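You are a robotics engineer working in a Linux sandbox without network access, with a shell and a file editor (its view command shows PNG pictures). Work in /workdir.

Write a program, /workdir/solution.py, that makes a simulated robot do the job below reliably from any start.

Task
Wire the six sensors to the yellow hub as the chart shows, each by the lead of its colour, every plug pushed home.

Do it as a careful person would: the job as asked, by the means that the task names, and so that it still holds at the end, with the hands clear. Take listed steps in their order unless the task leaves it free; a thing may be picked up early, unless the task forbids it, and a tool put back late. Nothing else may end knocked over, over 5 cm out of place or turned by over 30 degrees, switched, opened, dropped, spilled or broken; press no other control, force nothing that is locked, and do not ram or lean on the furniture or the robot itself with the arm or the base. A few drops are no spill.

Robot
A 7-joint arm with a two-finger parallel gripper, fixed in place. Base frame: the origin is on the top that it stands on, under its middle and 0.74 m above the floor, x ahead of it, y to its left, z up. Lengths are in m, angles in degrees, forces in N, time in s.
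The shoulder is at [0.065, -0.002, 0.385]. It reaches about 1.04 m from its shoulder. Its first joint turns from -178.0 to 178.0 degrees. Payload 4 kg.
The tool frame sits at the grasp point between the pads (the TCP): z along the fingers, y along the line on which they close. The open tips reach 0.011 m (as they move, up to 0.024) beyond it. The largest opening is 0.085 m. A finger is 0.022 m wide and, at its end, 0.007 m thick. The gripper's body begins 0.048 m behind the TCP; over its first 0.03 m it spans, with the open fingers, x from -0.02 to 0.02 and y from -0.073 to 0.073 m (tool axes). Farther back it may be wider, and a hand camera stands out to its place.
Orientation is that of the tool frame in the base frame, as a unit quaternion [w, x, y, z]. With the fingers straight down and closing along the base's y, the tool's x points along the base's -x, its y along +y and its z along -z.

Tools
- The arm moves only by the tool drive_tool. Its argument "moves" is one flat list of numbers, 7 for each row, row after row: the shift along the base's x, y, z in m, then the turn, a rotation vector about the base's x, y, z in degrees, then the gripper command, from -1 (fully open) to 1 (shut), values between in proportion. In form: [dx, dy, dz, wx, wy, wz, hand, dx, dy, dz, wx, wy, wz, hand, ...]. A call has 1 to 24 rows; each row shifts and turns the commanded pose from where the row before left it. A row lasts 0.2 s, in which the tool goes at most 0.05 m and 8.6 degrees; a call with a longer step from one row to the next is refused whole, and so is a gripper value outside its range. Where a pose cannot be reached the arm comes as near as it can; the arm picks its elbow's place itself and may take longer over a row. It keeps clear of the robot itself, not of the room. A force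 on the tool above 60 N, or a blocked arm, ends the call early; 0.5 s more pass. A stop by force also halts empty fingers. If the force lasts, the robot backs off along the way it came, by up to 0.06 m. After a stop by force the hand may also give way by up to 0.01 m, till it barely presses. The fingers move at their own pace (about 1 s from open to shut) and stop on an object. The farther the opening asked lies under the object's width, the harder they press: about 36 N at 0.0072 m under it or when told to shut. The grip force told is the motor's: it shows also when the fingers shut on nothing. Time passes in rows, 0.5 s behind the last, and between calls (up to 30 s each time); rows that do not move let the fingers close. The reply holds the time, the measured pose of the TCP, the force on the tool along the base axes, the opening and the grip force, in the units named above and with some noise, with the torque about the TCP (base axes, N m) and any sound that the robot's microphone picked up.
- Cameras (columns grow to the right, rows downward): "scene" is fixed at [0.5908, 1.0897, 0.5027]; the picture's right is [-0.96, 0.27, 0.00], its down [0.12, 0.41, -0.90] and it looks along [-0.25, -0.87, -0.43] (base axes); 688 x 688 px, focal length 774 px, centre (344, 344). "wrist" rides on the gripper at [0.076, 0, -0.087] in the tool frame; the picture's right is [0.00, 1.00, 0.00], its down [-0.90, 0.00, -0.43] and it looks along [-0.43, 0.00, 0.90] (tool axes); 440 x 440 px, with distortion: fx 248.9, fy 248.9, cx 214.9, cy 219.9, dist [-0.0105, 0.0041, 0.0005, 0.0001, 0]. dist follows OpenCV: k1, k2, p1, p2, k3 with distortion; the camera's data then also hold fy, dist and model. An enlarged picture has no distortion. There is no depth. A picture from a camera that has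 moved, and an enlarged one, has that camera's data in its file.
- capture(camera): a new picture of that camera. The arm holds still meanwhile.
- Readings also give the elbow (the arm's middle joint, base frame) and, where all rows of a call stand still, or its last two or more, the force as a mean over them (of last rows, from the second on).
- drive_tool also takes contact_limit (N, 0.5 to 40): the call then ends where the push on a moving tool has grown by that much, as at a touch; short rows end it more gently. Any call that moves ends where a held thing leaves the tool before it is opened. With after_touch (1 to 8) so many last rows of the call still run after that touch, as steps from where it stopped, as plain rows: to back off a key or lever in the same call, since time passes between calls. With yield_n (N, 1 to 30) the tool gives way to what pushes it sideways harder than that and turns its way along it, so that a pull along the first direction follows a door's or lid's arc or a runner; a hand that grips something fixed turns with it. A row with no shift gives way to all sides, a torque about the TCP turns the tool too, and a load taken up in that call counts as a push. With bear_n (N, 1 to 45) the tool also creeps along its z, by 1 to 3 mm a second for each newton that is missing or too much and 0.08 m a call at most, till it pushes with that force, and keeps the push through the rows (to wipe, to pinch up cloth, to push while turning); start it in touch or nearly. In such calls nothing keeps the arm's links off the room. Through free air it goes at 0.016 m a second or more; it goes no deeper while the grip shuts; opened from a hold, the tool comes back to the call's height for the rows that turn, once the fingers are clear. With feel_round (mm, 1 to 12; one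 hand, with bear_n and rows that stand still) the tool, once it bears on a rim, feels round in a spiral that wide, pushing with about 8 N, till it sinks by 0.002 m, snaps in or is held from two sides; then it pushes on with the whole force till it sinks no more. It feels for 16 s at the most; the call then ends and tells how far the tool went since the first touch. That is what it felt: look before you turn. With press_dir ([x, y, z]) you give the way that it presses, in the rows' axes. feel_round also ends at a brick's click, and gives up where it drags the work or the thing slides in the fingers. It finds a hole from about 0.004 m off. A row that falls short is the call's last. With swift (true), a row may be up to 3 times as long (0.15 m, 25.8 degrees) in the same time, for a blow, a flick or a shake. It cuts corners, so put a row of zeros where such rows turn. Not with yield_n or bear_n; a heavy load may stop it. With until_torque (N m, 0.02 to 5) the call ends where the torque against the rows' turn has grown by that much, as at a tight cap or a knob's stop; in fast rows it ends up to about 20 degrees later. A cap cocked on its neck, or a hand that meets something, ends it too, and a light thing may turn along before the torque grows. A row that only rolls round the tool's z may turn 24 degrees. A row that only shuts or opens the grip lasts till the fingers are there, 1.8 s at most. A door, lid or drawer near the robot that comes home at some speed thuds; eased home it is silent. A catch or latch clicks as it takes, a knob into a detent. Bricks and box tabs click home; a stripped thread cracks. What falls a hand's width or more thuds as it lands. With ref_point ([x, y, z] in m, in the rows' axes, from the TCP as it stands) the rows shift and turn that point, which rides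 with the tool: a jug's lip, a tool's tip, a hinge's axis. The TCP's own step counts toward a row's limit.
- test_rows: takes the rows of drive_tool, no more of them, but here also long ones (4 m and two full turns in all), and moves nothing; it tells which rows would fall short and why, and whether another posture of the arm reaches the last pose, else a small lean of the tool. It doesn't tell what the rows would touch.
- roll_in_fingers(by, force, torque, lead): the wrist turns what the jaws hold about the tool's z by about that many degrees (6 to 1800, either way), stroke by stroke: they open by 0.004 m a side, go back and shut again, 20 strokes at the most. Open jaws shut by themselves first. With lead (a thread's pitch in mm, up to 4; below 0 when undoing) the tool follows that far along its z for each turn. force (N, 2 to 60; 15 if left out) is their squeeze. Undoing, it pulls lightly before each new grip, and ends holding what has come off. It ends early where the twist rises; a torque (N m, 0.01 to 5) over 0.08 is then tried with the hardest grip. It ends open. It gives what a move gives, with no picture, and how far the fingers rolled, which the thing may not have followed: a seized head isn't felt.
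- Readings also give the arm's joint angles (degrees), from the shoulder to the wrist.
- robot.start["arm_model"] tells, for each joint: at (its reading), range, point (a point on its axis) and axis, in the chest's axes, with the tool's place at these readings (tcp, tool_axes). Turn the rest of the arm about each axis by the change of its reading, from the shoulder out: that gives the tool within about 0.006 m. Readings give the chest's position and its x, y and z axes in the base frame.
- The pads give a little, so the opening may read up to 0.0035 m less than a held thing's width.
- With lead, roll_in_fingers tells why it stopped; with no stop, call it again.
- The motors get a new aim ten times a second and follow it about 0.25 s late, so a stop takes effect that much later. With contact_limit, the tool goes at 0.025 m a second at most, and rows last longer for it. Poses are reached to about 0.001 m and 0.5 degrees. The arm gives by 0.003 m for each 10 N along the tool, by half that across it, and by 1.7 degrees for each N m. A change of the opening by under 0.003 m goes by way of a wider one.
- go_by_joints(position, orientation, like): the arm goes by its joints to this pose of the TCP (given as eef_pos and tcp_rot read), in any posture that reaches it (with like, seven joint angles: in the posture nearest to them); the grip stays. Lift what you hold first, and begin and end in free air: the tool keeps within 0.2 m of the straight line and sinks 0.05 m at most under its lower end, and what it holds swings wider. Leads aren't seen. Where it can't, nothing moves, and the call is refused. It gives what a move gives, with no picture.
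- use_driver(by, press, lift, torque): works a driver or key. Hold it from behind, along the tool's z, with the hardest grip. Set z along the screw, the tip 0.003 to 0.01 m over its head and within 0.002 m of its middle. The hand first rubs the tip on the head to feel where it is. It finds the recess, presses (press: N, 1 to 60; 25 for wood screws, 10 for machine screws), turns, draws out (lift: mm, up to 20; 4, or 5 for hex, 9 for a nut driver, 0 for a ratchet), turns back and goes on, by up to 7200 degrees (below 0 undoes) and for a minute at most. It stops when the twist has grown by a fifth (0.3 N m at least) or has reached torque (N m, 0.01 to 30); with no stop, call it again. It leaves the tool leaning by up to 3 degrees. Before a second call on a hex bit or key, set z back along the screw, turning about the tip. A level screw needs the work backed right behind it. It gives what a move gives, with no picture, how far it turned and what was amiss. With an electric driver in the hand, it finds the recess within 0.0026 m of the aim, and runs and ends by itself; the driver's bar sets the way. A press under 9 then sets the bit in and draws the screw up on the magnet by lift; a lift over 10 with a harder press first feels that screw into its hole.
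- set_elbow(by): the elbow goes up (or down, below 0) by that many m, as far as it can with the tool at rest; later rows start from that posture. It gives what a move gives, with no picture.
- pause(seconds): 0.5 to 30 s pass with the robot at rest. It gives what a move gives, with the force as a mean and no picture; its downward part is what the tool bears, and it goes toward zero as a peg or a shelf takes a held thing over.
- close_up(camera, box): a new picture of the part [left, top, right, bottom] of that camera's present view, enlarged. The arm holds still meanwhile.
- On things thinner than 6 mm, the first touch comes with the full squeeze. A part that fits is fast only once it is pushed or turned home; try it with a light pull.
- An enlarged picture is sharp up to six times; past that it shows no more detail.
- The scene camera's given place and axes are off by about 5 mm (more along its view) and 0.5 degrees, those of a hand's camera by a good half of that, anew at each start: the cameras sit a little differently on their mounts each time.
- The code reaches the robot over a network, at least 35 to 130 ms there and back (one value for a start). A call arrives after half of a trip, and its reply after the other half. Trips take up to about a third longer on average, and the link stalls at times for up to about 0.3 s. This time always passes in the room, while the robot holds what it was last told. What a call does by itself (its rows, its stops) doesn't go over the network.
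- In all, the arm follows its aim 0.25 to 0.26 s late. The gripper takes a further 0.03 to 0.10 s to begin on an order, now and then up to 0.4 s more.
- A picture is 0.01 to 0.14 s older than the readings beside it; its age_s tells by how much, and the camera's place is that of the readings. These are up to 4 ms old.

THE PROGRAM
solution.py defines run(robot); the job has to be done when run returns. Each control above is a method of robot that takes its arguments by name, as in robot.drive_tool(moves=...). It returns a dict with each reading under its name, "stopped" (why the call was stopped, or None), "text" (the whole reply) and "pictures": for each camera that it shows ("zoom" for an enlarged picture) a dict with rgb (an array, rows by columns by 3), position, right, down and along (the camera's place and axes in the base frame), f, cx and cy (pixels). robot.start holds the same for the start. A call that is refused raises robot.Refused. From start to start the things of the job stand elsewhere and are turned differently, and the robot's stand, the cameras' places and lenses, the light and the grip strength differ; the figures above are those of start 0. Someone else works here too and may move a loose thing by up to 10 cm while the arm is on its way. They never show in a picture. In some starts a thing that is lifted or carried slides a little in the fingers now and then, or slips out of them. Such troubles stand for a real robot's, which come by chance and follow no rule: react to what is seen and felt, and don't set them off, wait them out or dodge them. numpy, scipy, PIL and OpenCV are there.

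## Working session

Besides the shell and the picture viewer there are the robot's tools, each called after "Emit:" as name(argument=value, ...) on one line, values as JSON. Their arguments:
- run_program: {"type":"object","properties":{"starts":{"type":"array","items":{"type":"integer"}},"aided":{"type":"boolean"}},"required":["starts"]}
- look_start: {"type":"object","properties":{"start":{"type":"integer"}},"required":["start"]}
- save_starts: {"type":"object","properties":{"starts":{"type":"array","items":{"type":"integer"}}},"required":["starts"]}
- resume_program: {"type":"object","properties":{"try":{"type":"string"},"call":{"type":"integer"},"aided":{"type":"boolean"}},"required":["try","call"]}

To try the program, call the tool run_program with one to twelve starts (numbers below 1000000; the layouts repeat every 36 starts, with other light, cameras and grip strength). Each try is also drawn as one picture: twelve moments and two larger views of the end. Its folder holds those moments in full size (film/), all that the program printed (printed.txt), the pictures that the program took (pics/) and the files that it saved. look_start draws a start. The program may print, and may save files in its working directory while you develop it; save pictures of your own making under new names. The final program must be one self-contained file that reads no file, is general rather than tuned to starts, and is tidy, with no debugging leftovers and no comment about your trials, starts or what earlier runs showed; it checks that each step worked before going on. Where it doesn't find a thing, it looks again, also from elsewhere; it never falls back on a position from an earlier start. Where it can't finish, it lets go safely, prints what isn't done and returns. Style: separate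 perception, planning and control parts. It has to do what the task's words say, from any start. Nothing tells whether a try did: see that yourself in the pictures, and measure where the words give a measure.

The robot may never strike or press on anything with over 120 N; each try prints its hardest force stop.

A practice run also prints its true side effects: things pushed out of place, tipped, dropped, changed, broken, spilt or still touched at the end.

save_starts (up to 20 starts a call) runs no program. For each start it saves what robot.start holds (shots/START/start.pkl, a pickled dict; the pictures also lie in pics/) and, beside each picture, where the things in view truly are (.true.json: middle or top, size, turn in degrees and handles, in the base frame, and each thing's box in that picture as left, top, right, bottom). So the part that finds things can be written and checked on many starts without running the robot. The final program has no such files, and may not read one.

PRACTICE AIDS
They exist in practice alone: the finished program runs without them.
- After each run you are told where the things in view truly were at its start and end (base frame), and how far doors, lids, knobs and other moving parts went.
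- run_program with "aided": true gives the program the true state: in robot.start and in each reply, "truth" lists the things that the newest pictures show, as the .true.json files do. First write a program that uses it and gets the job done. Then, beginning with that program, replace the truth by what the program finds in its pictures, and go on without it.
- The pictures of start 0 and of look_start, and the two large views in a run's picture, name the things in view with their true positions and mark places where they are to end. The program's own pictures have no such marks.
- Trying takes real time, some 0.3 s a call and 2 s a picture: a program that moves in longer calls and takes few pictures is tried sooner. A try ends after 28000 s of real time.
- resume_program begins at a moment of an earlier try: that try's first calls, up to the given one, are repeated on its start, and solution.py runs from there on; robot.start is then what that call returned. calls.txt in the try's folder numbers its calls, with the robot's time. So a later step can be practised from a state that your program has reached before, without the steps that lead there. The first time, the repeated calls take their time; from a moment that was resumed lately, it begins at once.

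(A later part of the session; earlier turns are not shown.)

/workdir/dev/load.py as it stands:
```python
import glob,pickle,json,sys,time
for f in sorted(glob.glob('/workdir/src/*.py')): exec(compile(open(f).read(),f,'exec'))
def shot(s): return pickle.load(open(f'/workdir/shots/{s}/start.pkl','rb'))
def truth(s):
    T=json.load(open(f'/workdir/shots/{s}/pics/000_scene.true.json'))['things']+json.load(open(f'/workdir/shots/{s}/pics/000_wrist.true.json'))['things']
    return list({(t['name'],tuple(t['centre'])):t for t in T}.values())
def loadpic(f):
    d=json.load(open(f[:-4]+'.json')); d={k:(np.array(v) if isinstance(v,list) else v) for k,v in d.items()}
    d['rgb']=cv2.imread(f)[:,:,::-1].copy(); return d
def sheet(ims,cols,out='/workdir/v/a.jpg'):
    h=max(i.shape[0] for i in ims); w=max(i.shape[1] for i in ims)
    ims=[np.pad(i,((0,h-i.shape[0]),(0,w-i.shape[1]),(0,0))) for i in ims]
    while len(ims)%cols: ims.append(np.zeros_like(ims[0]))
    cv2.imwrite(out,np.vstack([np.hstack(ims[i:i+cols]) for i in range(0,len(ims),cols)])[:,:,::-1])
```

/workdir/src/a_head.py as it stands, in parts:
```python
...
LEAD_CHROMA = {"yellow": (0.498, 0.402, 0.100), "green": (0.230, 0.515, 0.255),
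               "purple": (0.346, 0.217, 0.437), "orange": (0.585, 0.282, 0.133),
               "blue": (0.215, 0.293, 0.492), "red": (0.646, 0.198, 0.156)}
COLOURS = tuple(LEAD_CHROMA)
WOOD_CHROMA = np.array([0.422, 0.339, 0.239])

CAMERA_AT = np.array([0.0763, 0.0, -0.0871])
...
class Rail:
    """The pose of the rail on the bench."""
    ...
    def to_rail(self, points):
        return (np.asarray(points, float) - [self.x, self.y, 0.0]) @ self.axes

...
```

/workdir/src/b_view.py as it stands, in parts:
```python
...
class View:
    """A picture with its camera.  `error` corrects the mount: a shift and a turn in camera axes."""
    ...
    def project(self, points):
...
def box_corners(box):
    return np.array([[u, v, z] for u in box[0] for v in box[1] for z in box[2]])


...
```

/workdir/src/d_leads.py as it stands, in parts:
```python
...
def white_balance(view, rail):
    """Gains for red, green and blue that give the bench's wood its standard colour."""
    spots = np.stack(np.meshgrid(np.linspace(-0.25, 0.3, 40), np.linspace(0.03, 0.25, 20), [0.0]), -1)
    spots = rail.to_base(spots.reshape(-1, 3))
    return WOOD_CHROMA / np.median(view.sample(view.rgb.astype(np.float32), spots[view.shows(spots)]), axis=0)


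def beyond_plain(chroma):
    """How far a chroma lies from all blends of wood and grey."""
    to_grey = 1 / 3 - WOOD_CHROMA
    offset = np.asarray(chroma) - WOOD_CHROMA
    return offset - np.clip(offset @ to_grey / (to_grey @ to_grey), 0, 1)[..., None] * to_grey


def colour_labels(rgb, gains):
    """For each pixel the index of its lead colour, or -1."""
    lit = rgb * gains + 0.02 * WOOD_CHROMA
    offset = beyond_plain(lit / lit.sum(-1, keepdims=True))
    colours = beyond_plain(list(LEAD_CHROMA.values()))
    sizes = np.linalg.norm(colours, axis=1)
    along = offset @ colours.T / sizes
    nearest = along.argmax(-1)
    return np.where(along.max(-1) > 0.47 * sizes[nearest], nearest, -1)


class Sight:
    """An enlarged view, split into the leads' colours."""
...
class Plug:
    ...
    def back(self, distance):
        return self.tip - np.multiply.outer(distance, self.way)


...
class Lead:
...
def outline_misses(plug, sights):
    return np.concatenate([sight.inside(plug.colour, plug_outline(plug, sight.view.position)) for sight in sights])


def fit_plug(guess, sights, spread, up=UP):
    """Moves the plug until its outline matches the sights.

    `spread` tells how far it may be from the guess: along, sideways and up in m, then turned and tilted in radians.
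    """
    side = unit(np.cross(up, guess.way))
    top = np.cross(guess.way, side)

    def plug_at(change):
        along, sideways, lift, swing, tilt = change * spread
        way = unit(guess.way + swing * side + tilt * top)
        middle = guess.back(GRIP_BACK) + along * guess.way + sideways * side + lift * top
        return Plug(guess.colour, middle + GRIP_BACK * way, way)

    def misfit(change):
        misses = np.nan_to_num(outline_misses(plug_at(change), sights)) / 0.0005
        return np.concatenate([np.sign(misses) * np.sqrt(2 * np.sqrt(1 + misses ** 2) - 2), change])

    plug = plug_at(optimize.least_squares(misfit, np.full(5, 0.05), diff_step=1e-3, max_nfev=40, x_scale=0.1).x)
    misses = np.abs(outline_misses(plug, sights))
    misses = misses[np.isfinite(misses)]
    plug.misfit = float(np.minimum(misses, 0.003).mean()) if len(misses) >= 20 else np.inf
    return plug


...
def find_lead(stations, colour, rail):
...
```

View /workdir/v/a.jpg

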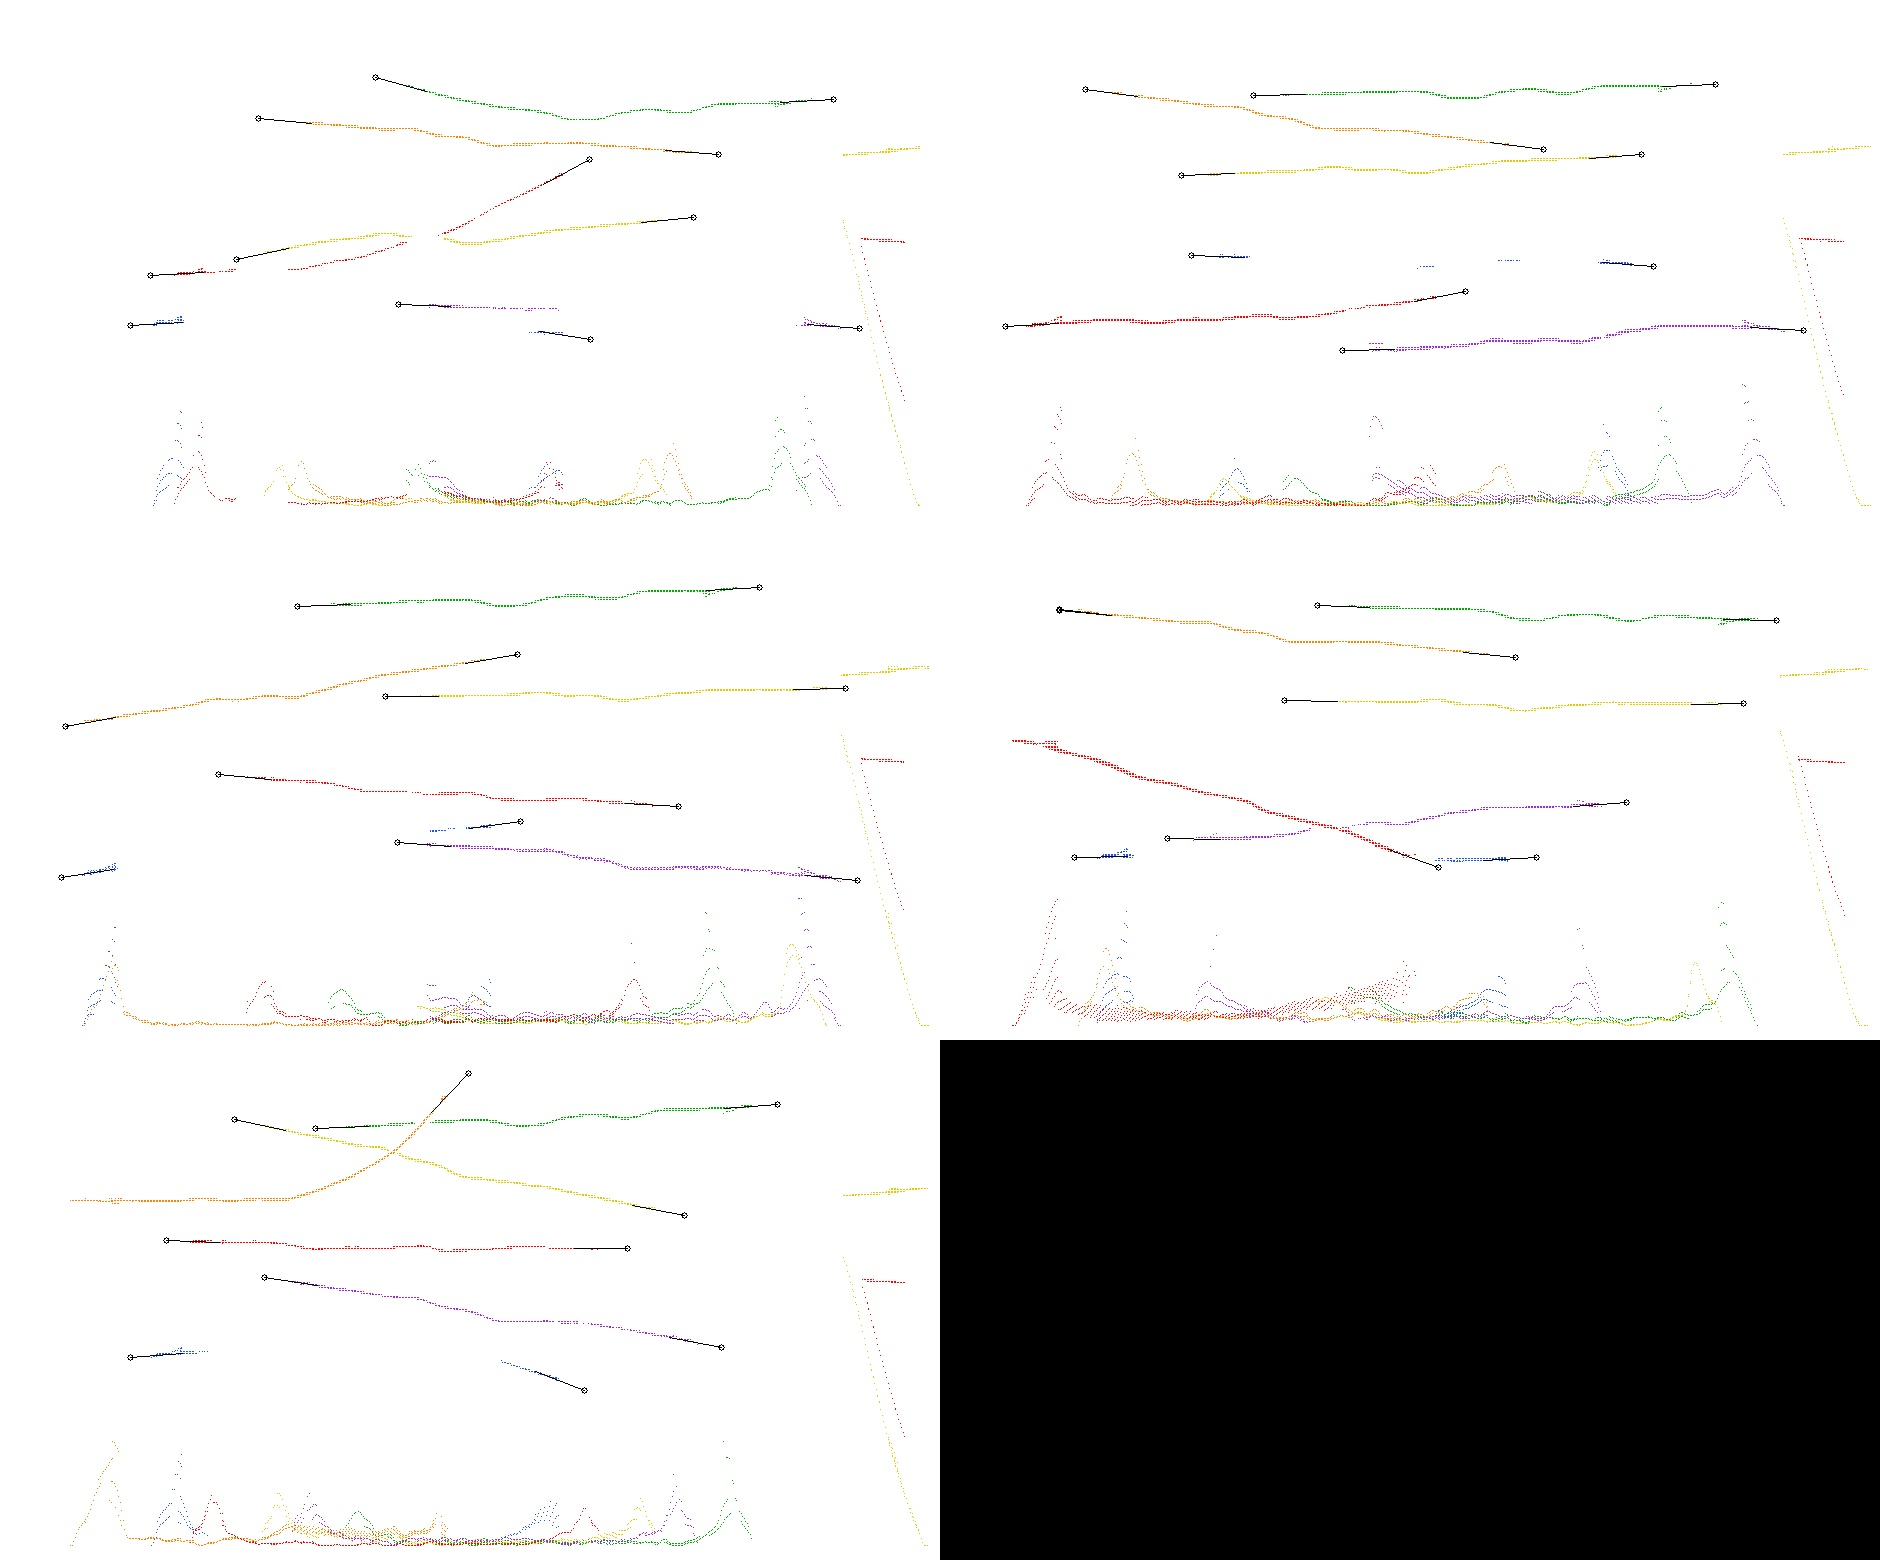

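```bash
cd /workdir && cat > /tmp/a.py <<'E'
exec(open('/workdir/dev/load.py').read())
ims=[]
for s,i,j in [(0,0,0),(34,1,0),(15,2,0)]:
    D=pickle.load(open(f'/workdir/runs/008_start{s}/data.pkl','rb')); rail=Rail(*D['rail']); e=D['err']
    gains=white_balance(View(D['first'],e),rail)
    v=View(D['survey'][i][j],e); 
    lit=cv2.GaussianBlur(v.rgb.astype(np.float32),(0,0),0.7)*gains+0.02*WOOD_CHROMA
    ch=lit/lit.sum(-1,keepdims=True)
    off=beyond_plain(ch)
    a=np.clip(128+off*900,0,255).astype(np.uint8)
    b=np.clip(128+(ch-WOOD_CHROMA)*lit.sum(-1,keepdims=True)*900,0,255).astype(np.uint8)
    ims+=[cv2.resize(x,None,fx=1.4,fy=1.4) for x in(v.rgb,a,b)]
sheet(ims,3)
E
python3 /tmp/a.py
```

```text
(no output)
```

View /workdir/v/a.jpg

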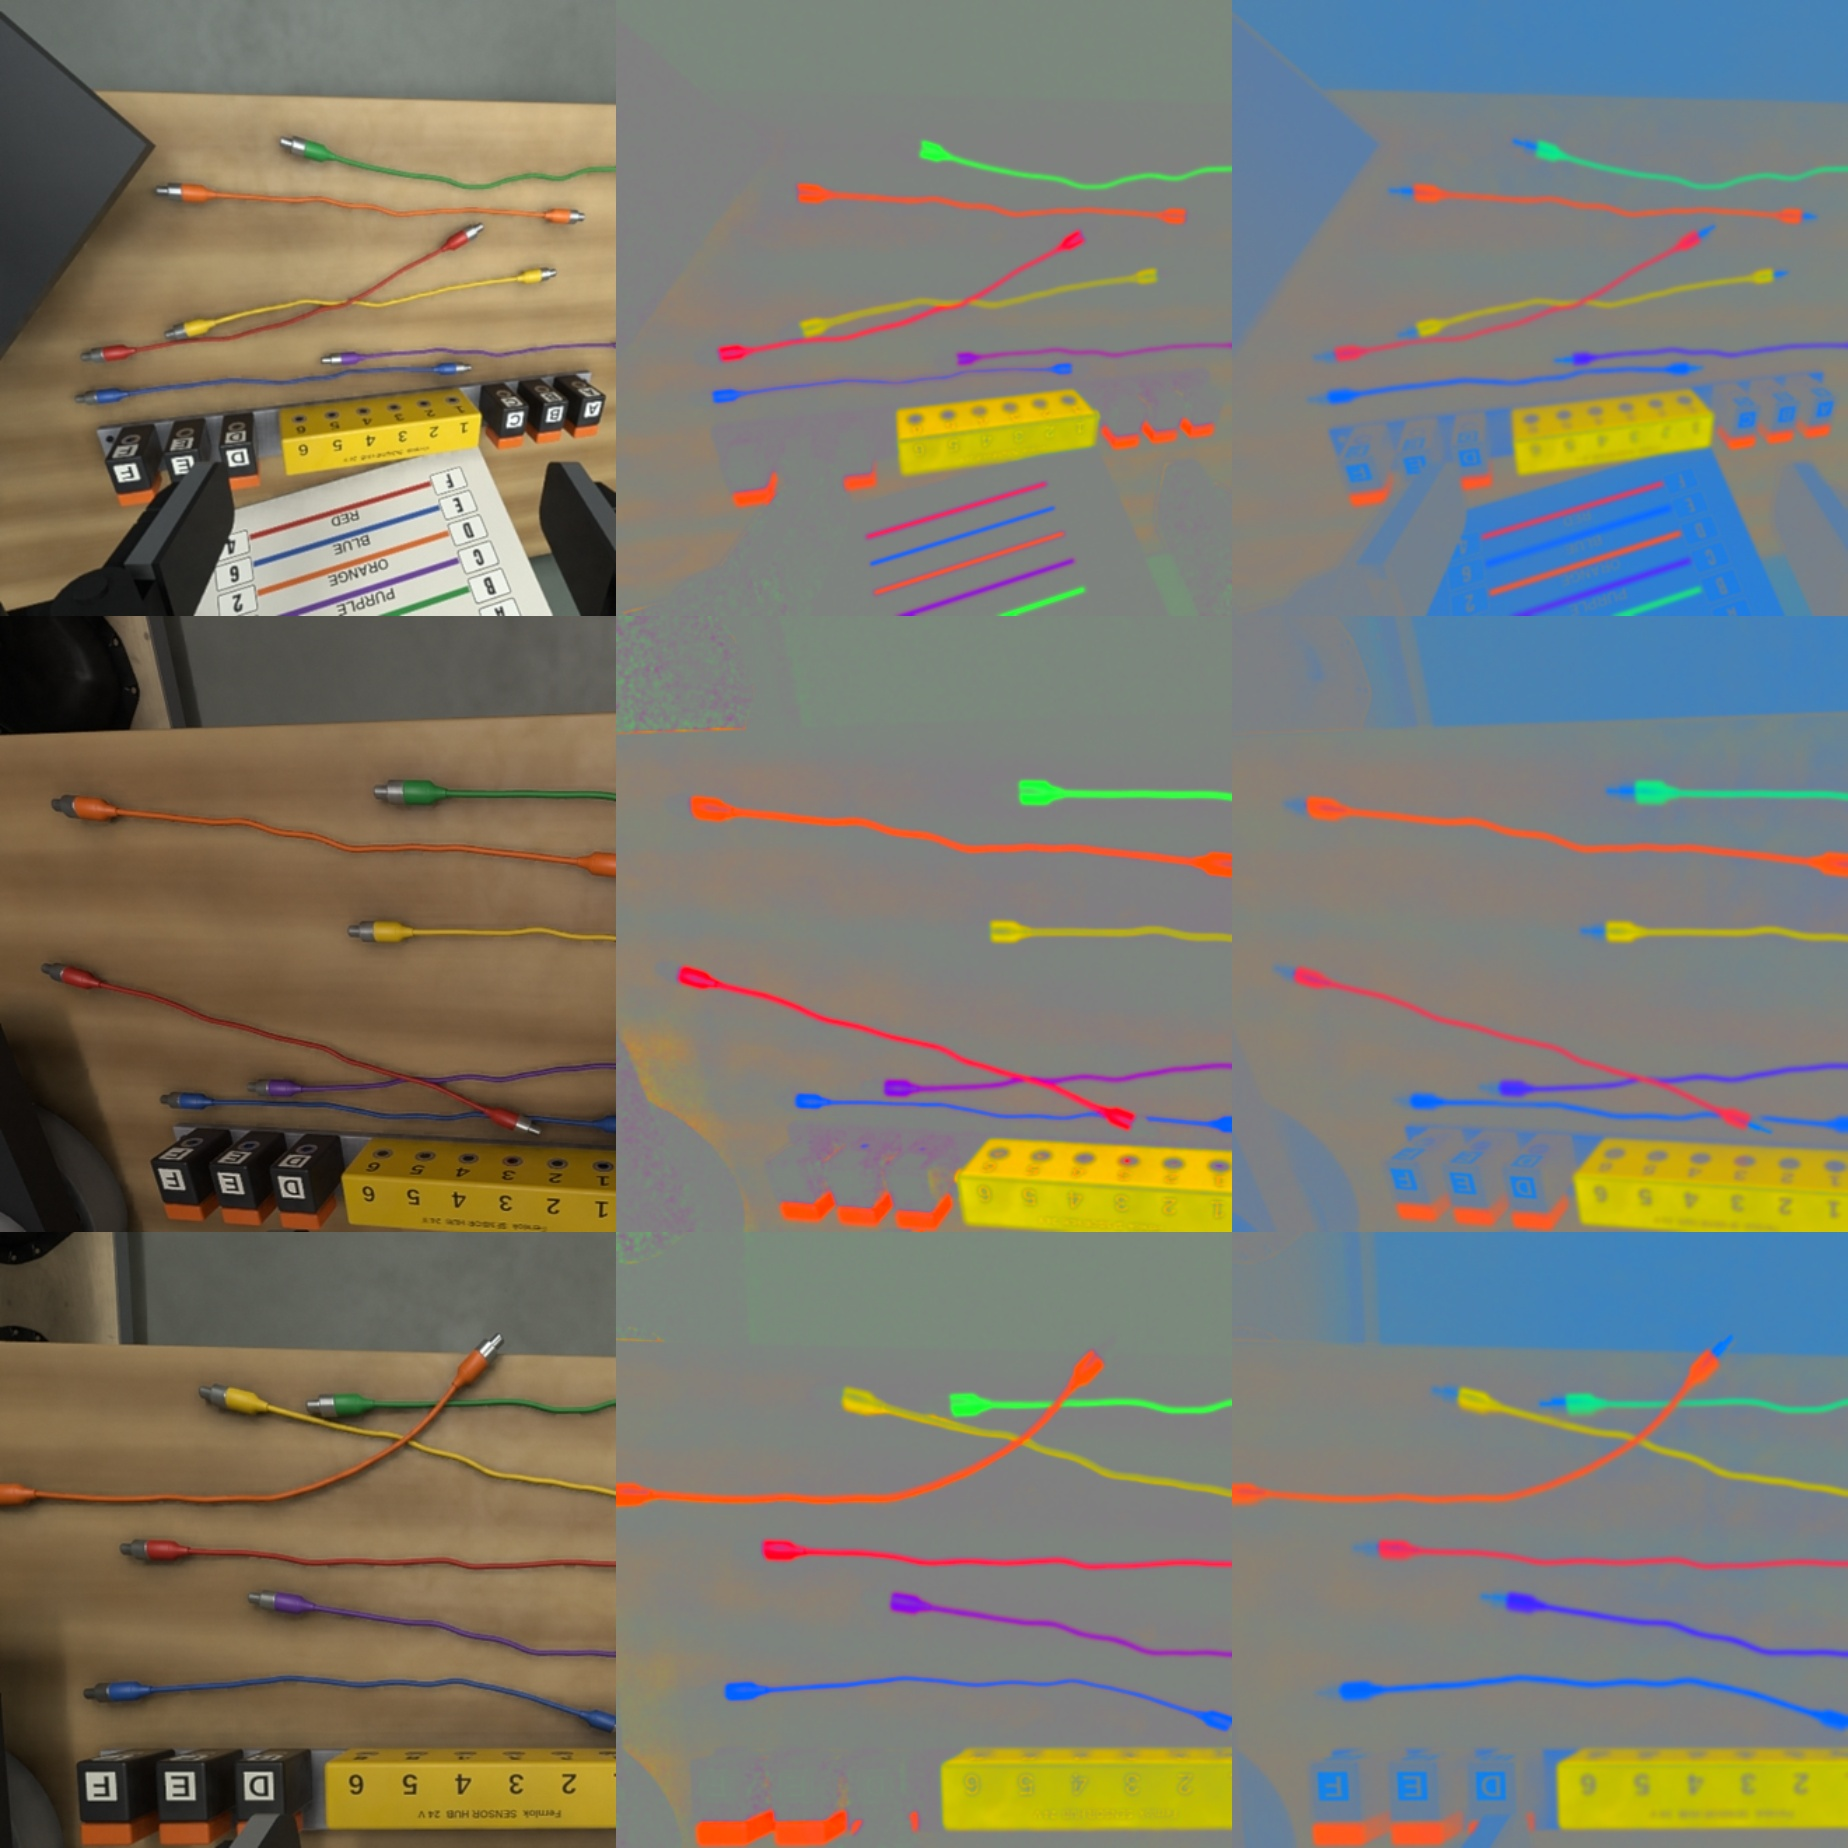

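```bash
cd /workdir && python3 - <<'E'
p='/workdir/src/d_leads.py'; s=open(p).read()
s=s.replace("0.47 * sizes[nearest]","(LEAST_SHARE * sizes)[nearest]")
s=s.replace('''        along, sideways, lift, swing, tilt = change * spread
''','''        along, sideways, lift, swing, tilt = change[:5] * spread
''')
s=s.replace('''        misses = np.nan_to_num(outline_misses(plug_at(change), sights)) / 0.0005
''','''        misses = np.nan_to_num(outline_misses(plug_at(change), sights) / 0.0005 - change[5])
''')
s=s.replace('''    plug = plug_at(optimize.least_squares(misfit, np.full(5, 0.05), diff_step=1e-3, max_nfev=40, x_scale=0.1).x)
''','''    X=optimize.least_squares(misfit, np.full(6, 0.05), diff_step=1e-3, max_nfev=40, x_scale=0.1).x
    plug = plug_at(X); plug.bias=X[5]*0.5
''')
open(p,'w').write(s)
p='/workdir/src/a_head.py'; s=open(p).read()
s=s.replace('COLOURS = tuple(LEAD_CHROMA)\n','COLOURS = tuple(LEAD_CHROMA)\nLEAST_SHARE = np.array([0.6, 0.35, 0.28, 0.55, 0.15, 0.38])\n')
open(p,'w').write(s)
E
cat > /tmp/a.py <<'E'
exec(open('/workdir/dev/load.py').read())
for th in (0.15,0.25,0.35,0.45,0.55,0.65):
    LEAST_SHARE[:]=th
    if th<0.35: LEAST_SHARE[[0,3]]=0.4
    if th==0.15: LEAST_SHARE[[0,3]]=0.75
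    R={}
    for s in [0,29,18,34,15]:
        D=pickle.load(open(f'/workdir/runs/008_start{s}/data.pkl','rb')); rail=Rail(*D['rail']); e=D['err']
        gains=white_balance(View(D['first'],e),rail)
        st=[[Sight(View(p,e),gains) for p in ps] for ps in D['survey']]
        for c in COLOURS:
            L=find_lead(st,c,rail); q=rail.to_rail(L.points); m=(L.radii<0.004)&(q[:,0]<0.38)
            r=R.setdefault(c,[[],[],[]]); r[0].append(len(np.unique((q[m,0]/0.005).astype(int)))*5); r[1]+=list(L.radii[m]*1000)
            r[2]+=[(p.bias,p.misfit*1000,np.degrees(p.way[2]),p.back(0.03)[2]*1000) for p in L.plugs[:2]]
    for c,r in R.items():
        a=np.array(r[2]).reshape(-1,4); print(LEAST_SHARE[COLOURS.index(c)],c,r[0],'r %.1f'%np.median(r[1]),len(a),'bias,fit,tilt,z',np.median(a,0).round(2),a.std(0).round(1))
E
python3 /tmp/a.py 2>/dev/null | sort -k2,2 -k1,1
```

```text
0.15 blue [310, 370, 365, 300, 365] r 1.1 10 bias,fit,tilt,z [0.15 0.27 1.18 8.22] [0.1 0.  0.7 0.8]
0.25 blue [245, 370, 350, 280, 285] r 1.0 10 bias,fit,tilt,z [-0.05  0.27  1.76  8.12] [0.1 0.  0.9 0.8]
0.35 blue [150, 295, 95, 160, 215] r 1.0 10 bias,fit,tilt,z [-0.29  0.36  1.89  8.18] [0.1 0.1 1.  0.8]
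0.45 blue [40, 150, 60, 80, 80] r 1.0 10 bias,fit,tilt,z [-0.49  0.55  1.65  7.9 ] [0.1 0.1 1.6 0.8]
0.55 blue [25, 20, 30, 50, 45] r 1.7 10 bias,fit,tilt,z [-0.74  0.82  1.65  8.04] [0.2 0.2 4.4 1.1]
0.65 blue [25, 30, 25, 35, 25] r 1.7 10 bias,fit,tilt,z [-0.91  1.03 -4.11  7.22] [ 0.2  0.2 10.7  1.5]
0.15 green [355, 360, 360, 360, 350] r 2.7 10 bias,fit,tilt,z [1.15 1.17 1.46 7.84] [0.1 0.1 1.1 0.7]
0.25 green [360, 360, 360, 360, 350] r 2.2 10 bias,fit,tilt,z [0.62 0.64 1.51 7.83] [0.1 0.1 0.9 0.7]
0.35 green [360, 365, 365, 360, 360] r 1.7 10 bias,fit,tilt,z [0.27 0.36 2.67 7.74] [0.1 0.  1.1 0.7]
0.45 green [360, 365, 370, 365, 355] r 1.4 10 bias,fit,tilt,z [-0.02  0.27  2.61  7.78] [0.1 0.  1.8 0.7]
0.55 green [245, 360, 365, 365, 355] r 1.1 10 bias,fit,tilt,z [-0.34  0.41  2.35  7.71] [0.1 0.1 1.6 0.6]
0.65 green [55, 160, 105, 265, 220] r 1.0 10 bias,fit,tilt,z [-0.66  0.69  4.05  7.99] [0.1 0.1 2.5 0.7]
0.35 orange [365, 365, 360, 360, 335] r 2.2 9 bias,fit,tilt,z [0.66 0.69 3.82 7.92] [0.2 0.2 1.3 0.7]
0.4 orange [365, 365, 360, 365, 335] r 2.0 9 bias,fit,tilt,z [0.51 0.57 4.49 7.65] [0.2 0.2 1.4 0.7]
0.45 orange [365, 365, 360, 365, 335] r 1.8 9 bias,fit,tilt,z [0.4  0.48 4.24 7.52] [0.2 0.2 1.9 0.8]
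0.55 orange [370, 365, 360, 365, 335] r 1.5 8 bias,fit,tilt,z [0.12 0.38 4.34 7.51] [0.2 0.1 1.7 0.8]
0.65 orange [195, 350, 365, 365, 340] r 1.2 7 bias,fit,tilt,z [-0.11  0.4   4.93  7.73] [0.4 0.4 7.8 2. ]
0.75 orange [65, 25, 135, 175, 280] r 1.1 8 bias,fit,tilt,z [-0.39  0.68  6.95  8.2 ] [ 0.5  0.3 13.5  2.2]
0.15 purple [360, 360, 355, 340, 355] r 2.6 10 bias,fit,tilt,z [1.39 1.42 1.73 8.54] [0.2 0.2 0.8 0.6]
0.25 purple [370, 380, 360, 345, 365] r 2.0 10 bias,fit,tilt,z [0.89 0.91 1.54 8.55] [0.2 0.2 1.5 0.5]
0.35 purple [370, 380, 360, 345, 365] r 1.5 10 bias,fit,tilt,z [0.42 0.47 2.35 8.6 ] [0.2 0.1 1.7 0.6]
0.45 purple [140, 385, 370, 345, 370] r 1.1 10 bias,fit,tilt,z [-0.07  0.31  2.43  8.25] [0.2 0.1 2.  0.6]
0.55 purple [35, 120, 210, 145, 180] r 0.9 10 bias,fit,tilt,z [-0.45  0.51  1.63  8.36] [0.2 0.2 3.8 0.9]
0.65 purple [25, 45, 40, 25, 30] r 1.9 10 bias,fit,tilt,z [-0.73  0.83  0.83  8.21] [0.1 0.1 8.9 1.6]
0.15 red [350, 360, 360, 355, 365] r 2.4 9 bias,fit,tilt,z [1.17 1.21 4.17 7.74] [0.2 0.2 2.7 2.3]
0.25 red [335, 365, 365, 360, 365] r 1.9 9 bias,fit,tilt,z [0.74 0.77 3.8  7.86] [0.2 0.2 1.5 2.1]
0.35 red [325, 370, 370, 370, 370] r 1.5 9 bias,fit,tilt,z [0.38 0.46 3.43 7.75] [0.2 0.1 1.9 2.1]
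0.45 red [310, 370, 370, 370, 370] r 1.2 9 bias,fit,tilt,z [0.03 0.38 4.49 7.73] [0.2 0.1 2.5 2.1]
0.55 red [30, 300, 80, 340, 190] r 0.9 9 bias,fit,tilt,z [-0.33  0.51  4.47  7.75] [0.2 0.1 4.7 2.3]
0.65 red [55, 50, 70, 50, 65] r 2.2 7 bias,fit,tilt,z [-0.21  1.27 27.26 13.26] [ 0.5  0.3 14.1  3.4]
0.35 yellow [350, 360, 360, 360, 350] r 2.3 10 bias,fit,tilt,z [1.16 1.19 4.46 7.64] [0.2 0.2 1.8 0.6]
0.4 yellow [350, 360, 360, 360, 350] r 2.1 10 bias,fit,tilt,z [0.99 1.03 4.42 7.61] [0.2 0.2 1.7 0.6]
0.45 yellow [340, 360, 365, 360, 350] r 1.9 10 bias,fit,tilt,z [0.82 0.85 4.83 7.46] [0.2 0.2 1.7 0.5]
0.55 yellow [290, 370, 365, 365, 350] r 1.5 10 bias,fit,tilt,z [0.51 0.58 3.93 7.42] [0.2 0.1 2.4 0.7]
0.65 yellow [30, 155, 265, 265, 285] r 1.1 10 bias,fit,tilt,z [0.25 0.47 8.39 7.75] [0.2 0.4 7.2 1.8]
0.75 yellow [35, 70, 40, 15, 25] r 1.9 8 bias,fit,tilt,z [-0.05  0.72 15.27  7.99] [ 0.2  0.2 16.3  2.4]
```

```bash
cd /workdir && cat > /tmp/a.py <<'E'
exec(open('/workdir/dev/load.py').read())
ims=[]
for s in (0,3,17):
    S=shot(s); v=View(S['pictures']['scene']); w,x,y,z=S['tcp_rot']; R=Rotation.from_quat([x,y,z,w]).as_matrix(); p=np.array(S['eef_pos'])
    c=v.project(p+R@[0.02,0,-0.07]); k=3; o=c-100
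    im=cv2.warpAffine(v.rgb,np.array([[k,0,-k*o[0]],[0,k,-k*o[1]]]),(600,600),flags=cv2.INTER_CUBIC)
    im=(255*(im/255)**0.6).astype(np.uint8)
    for b in ([(0.06,0.095),(-0.025,0.025),(-0.115,-0.08)],):
        for q in (v.project(p+box_corners(b)@R.T)-o)*k: cv2.circle(im,tuple(q.astype(int)),2,(255,0,0),-1)
    for q in (v.project(p+np.array([CAMERA_AT,[0,0,0]])@R.T)-o)*k: cv2.circle(im,tuple(q.astype(int)),3,(0,255,0),-1)
    ims.append(im)
for f in ('runs/004_start3/pics/021_scene.png','runs/004_start3/pics/026_scene.png'):
    ims.append(cv2.resize(loadpic(f)['rgb'],(600,600)))
sheet(ims,3)
E
python3 /tmp/a.py
```

```text
(no output)
```

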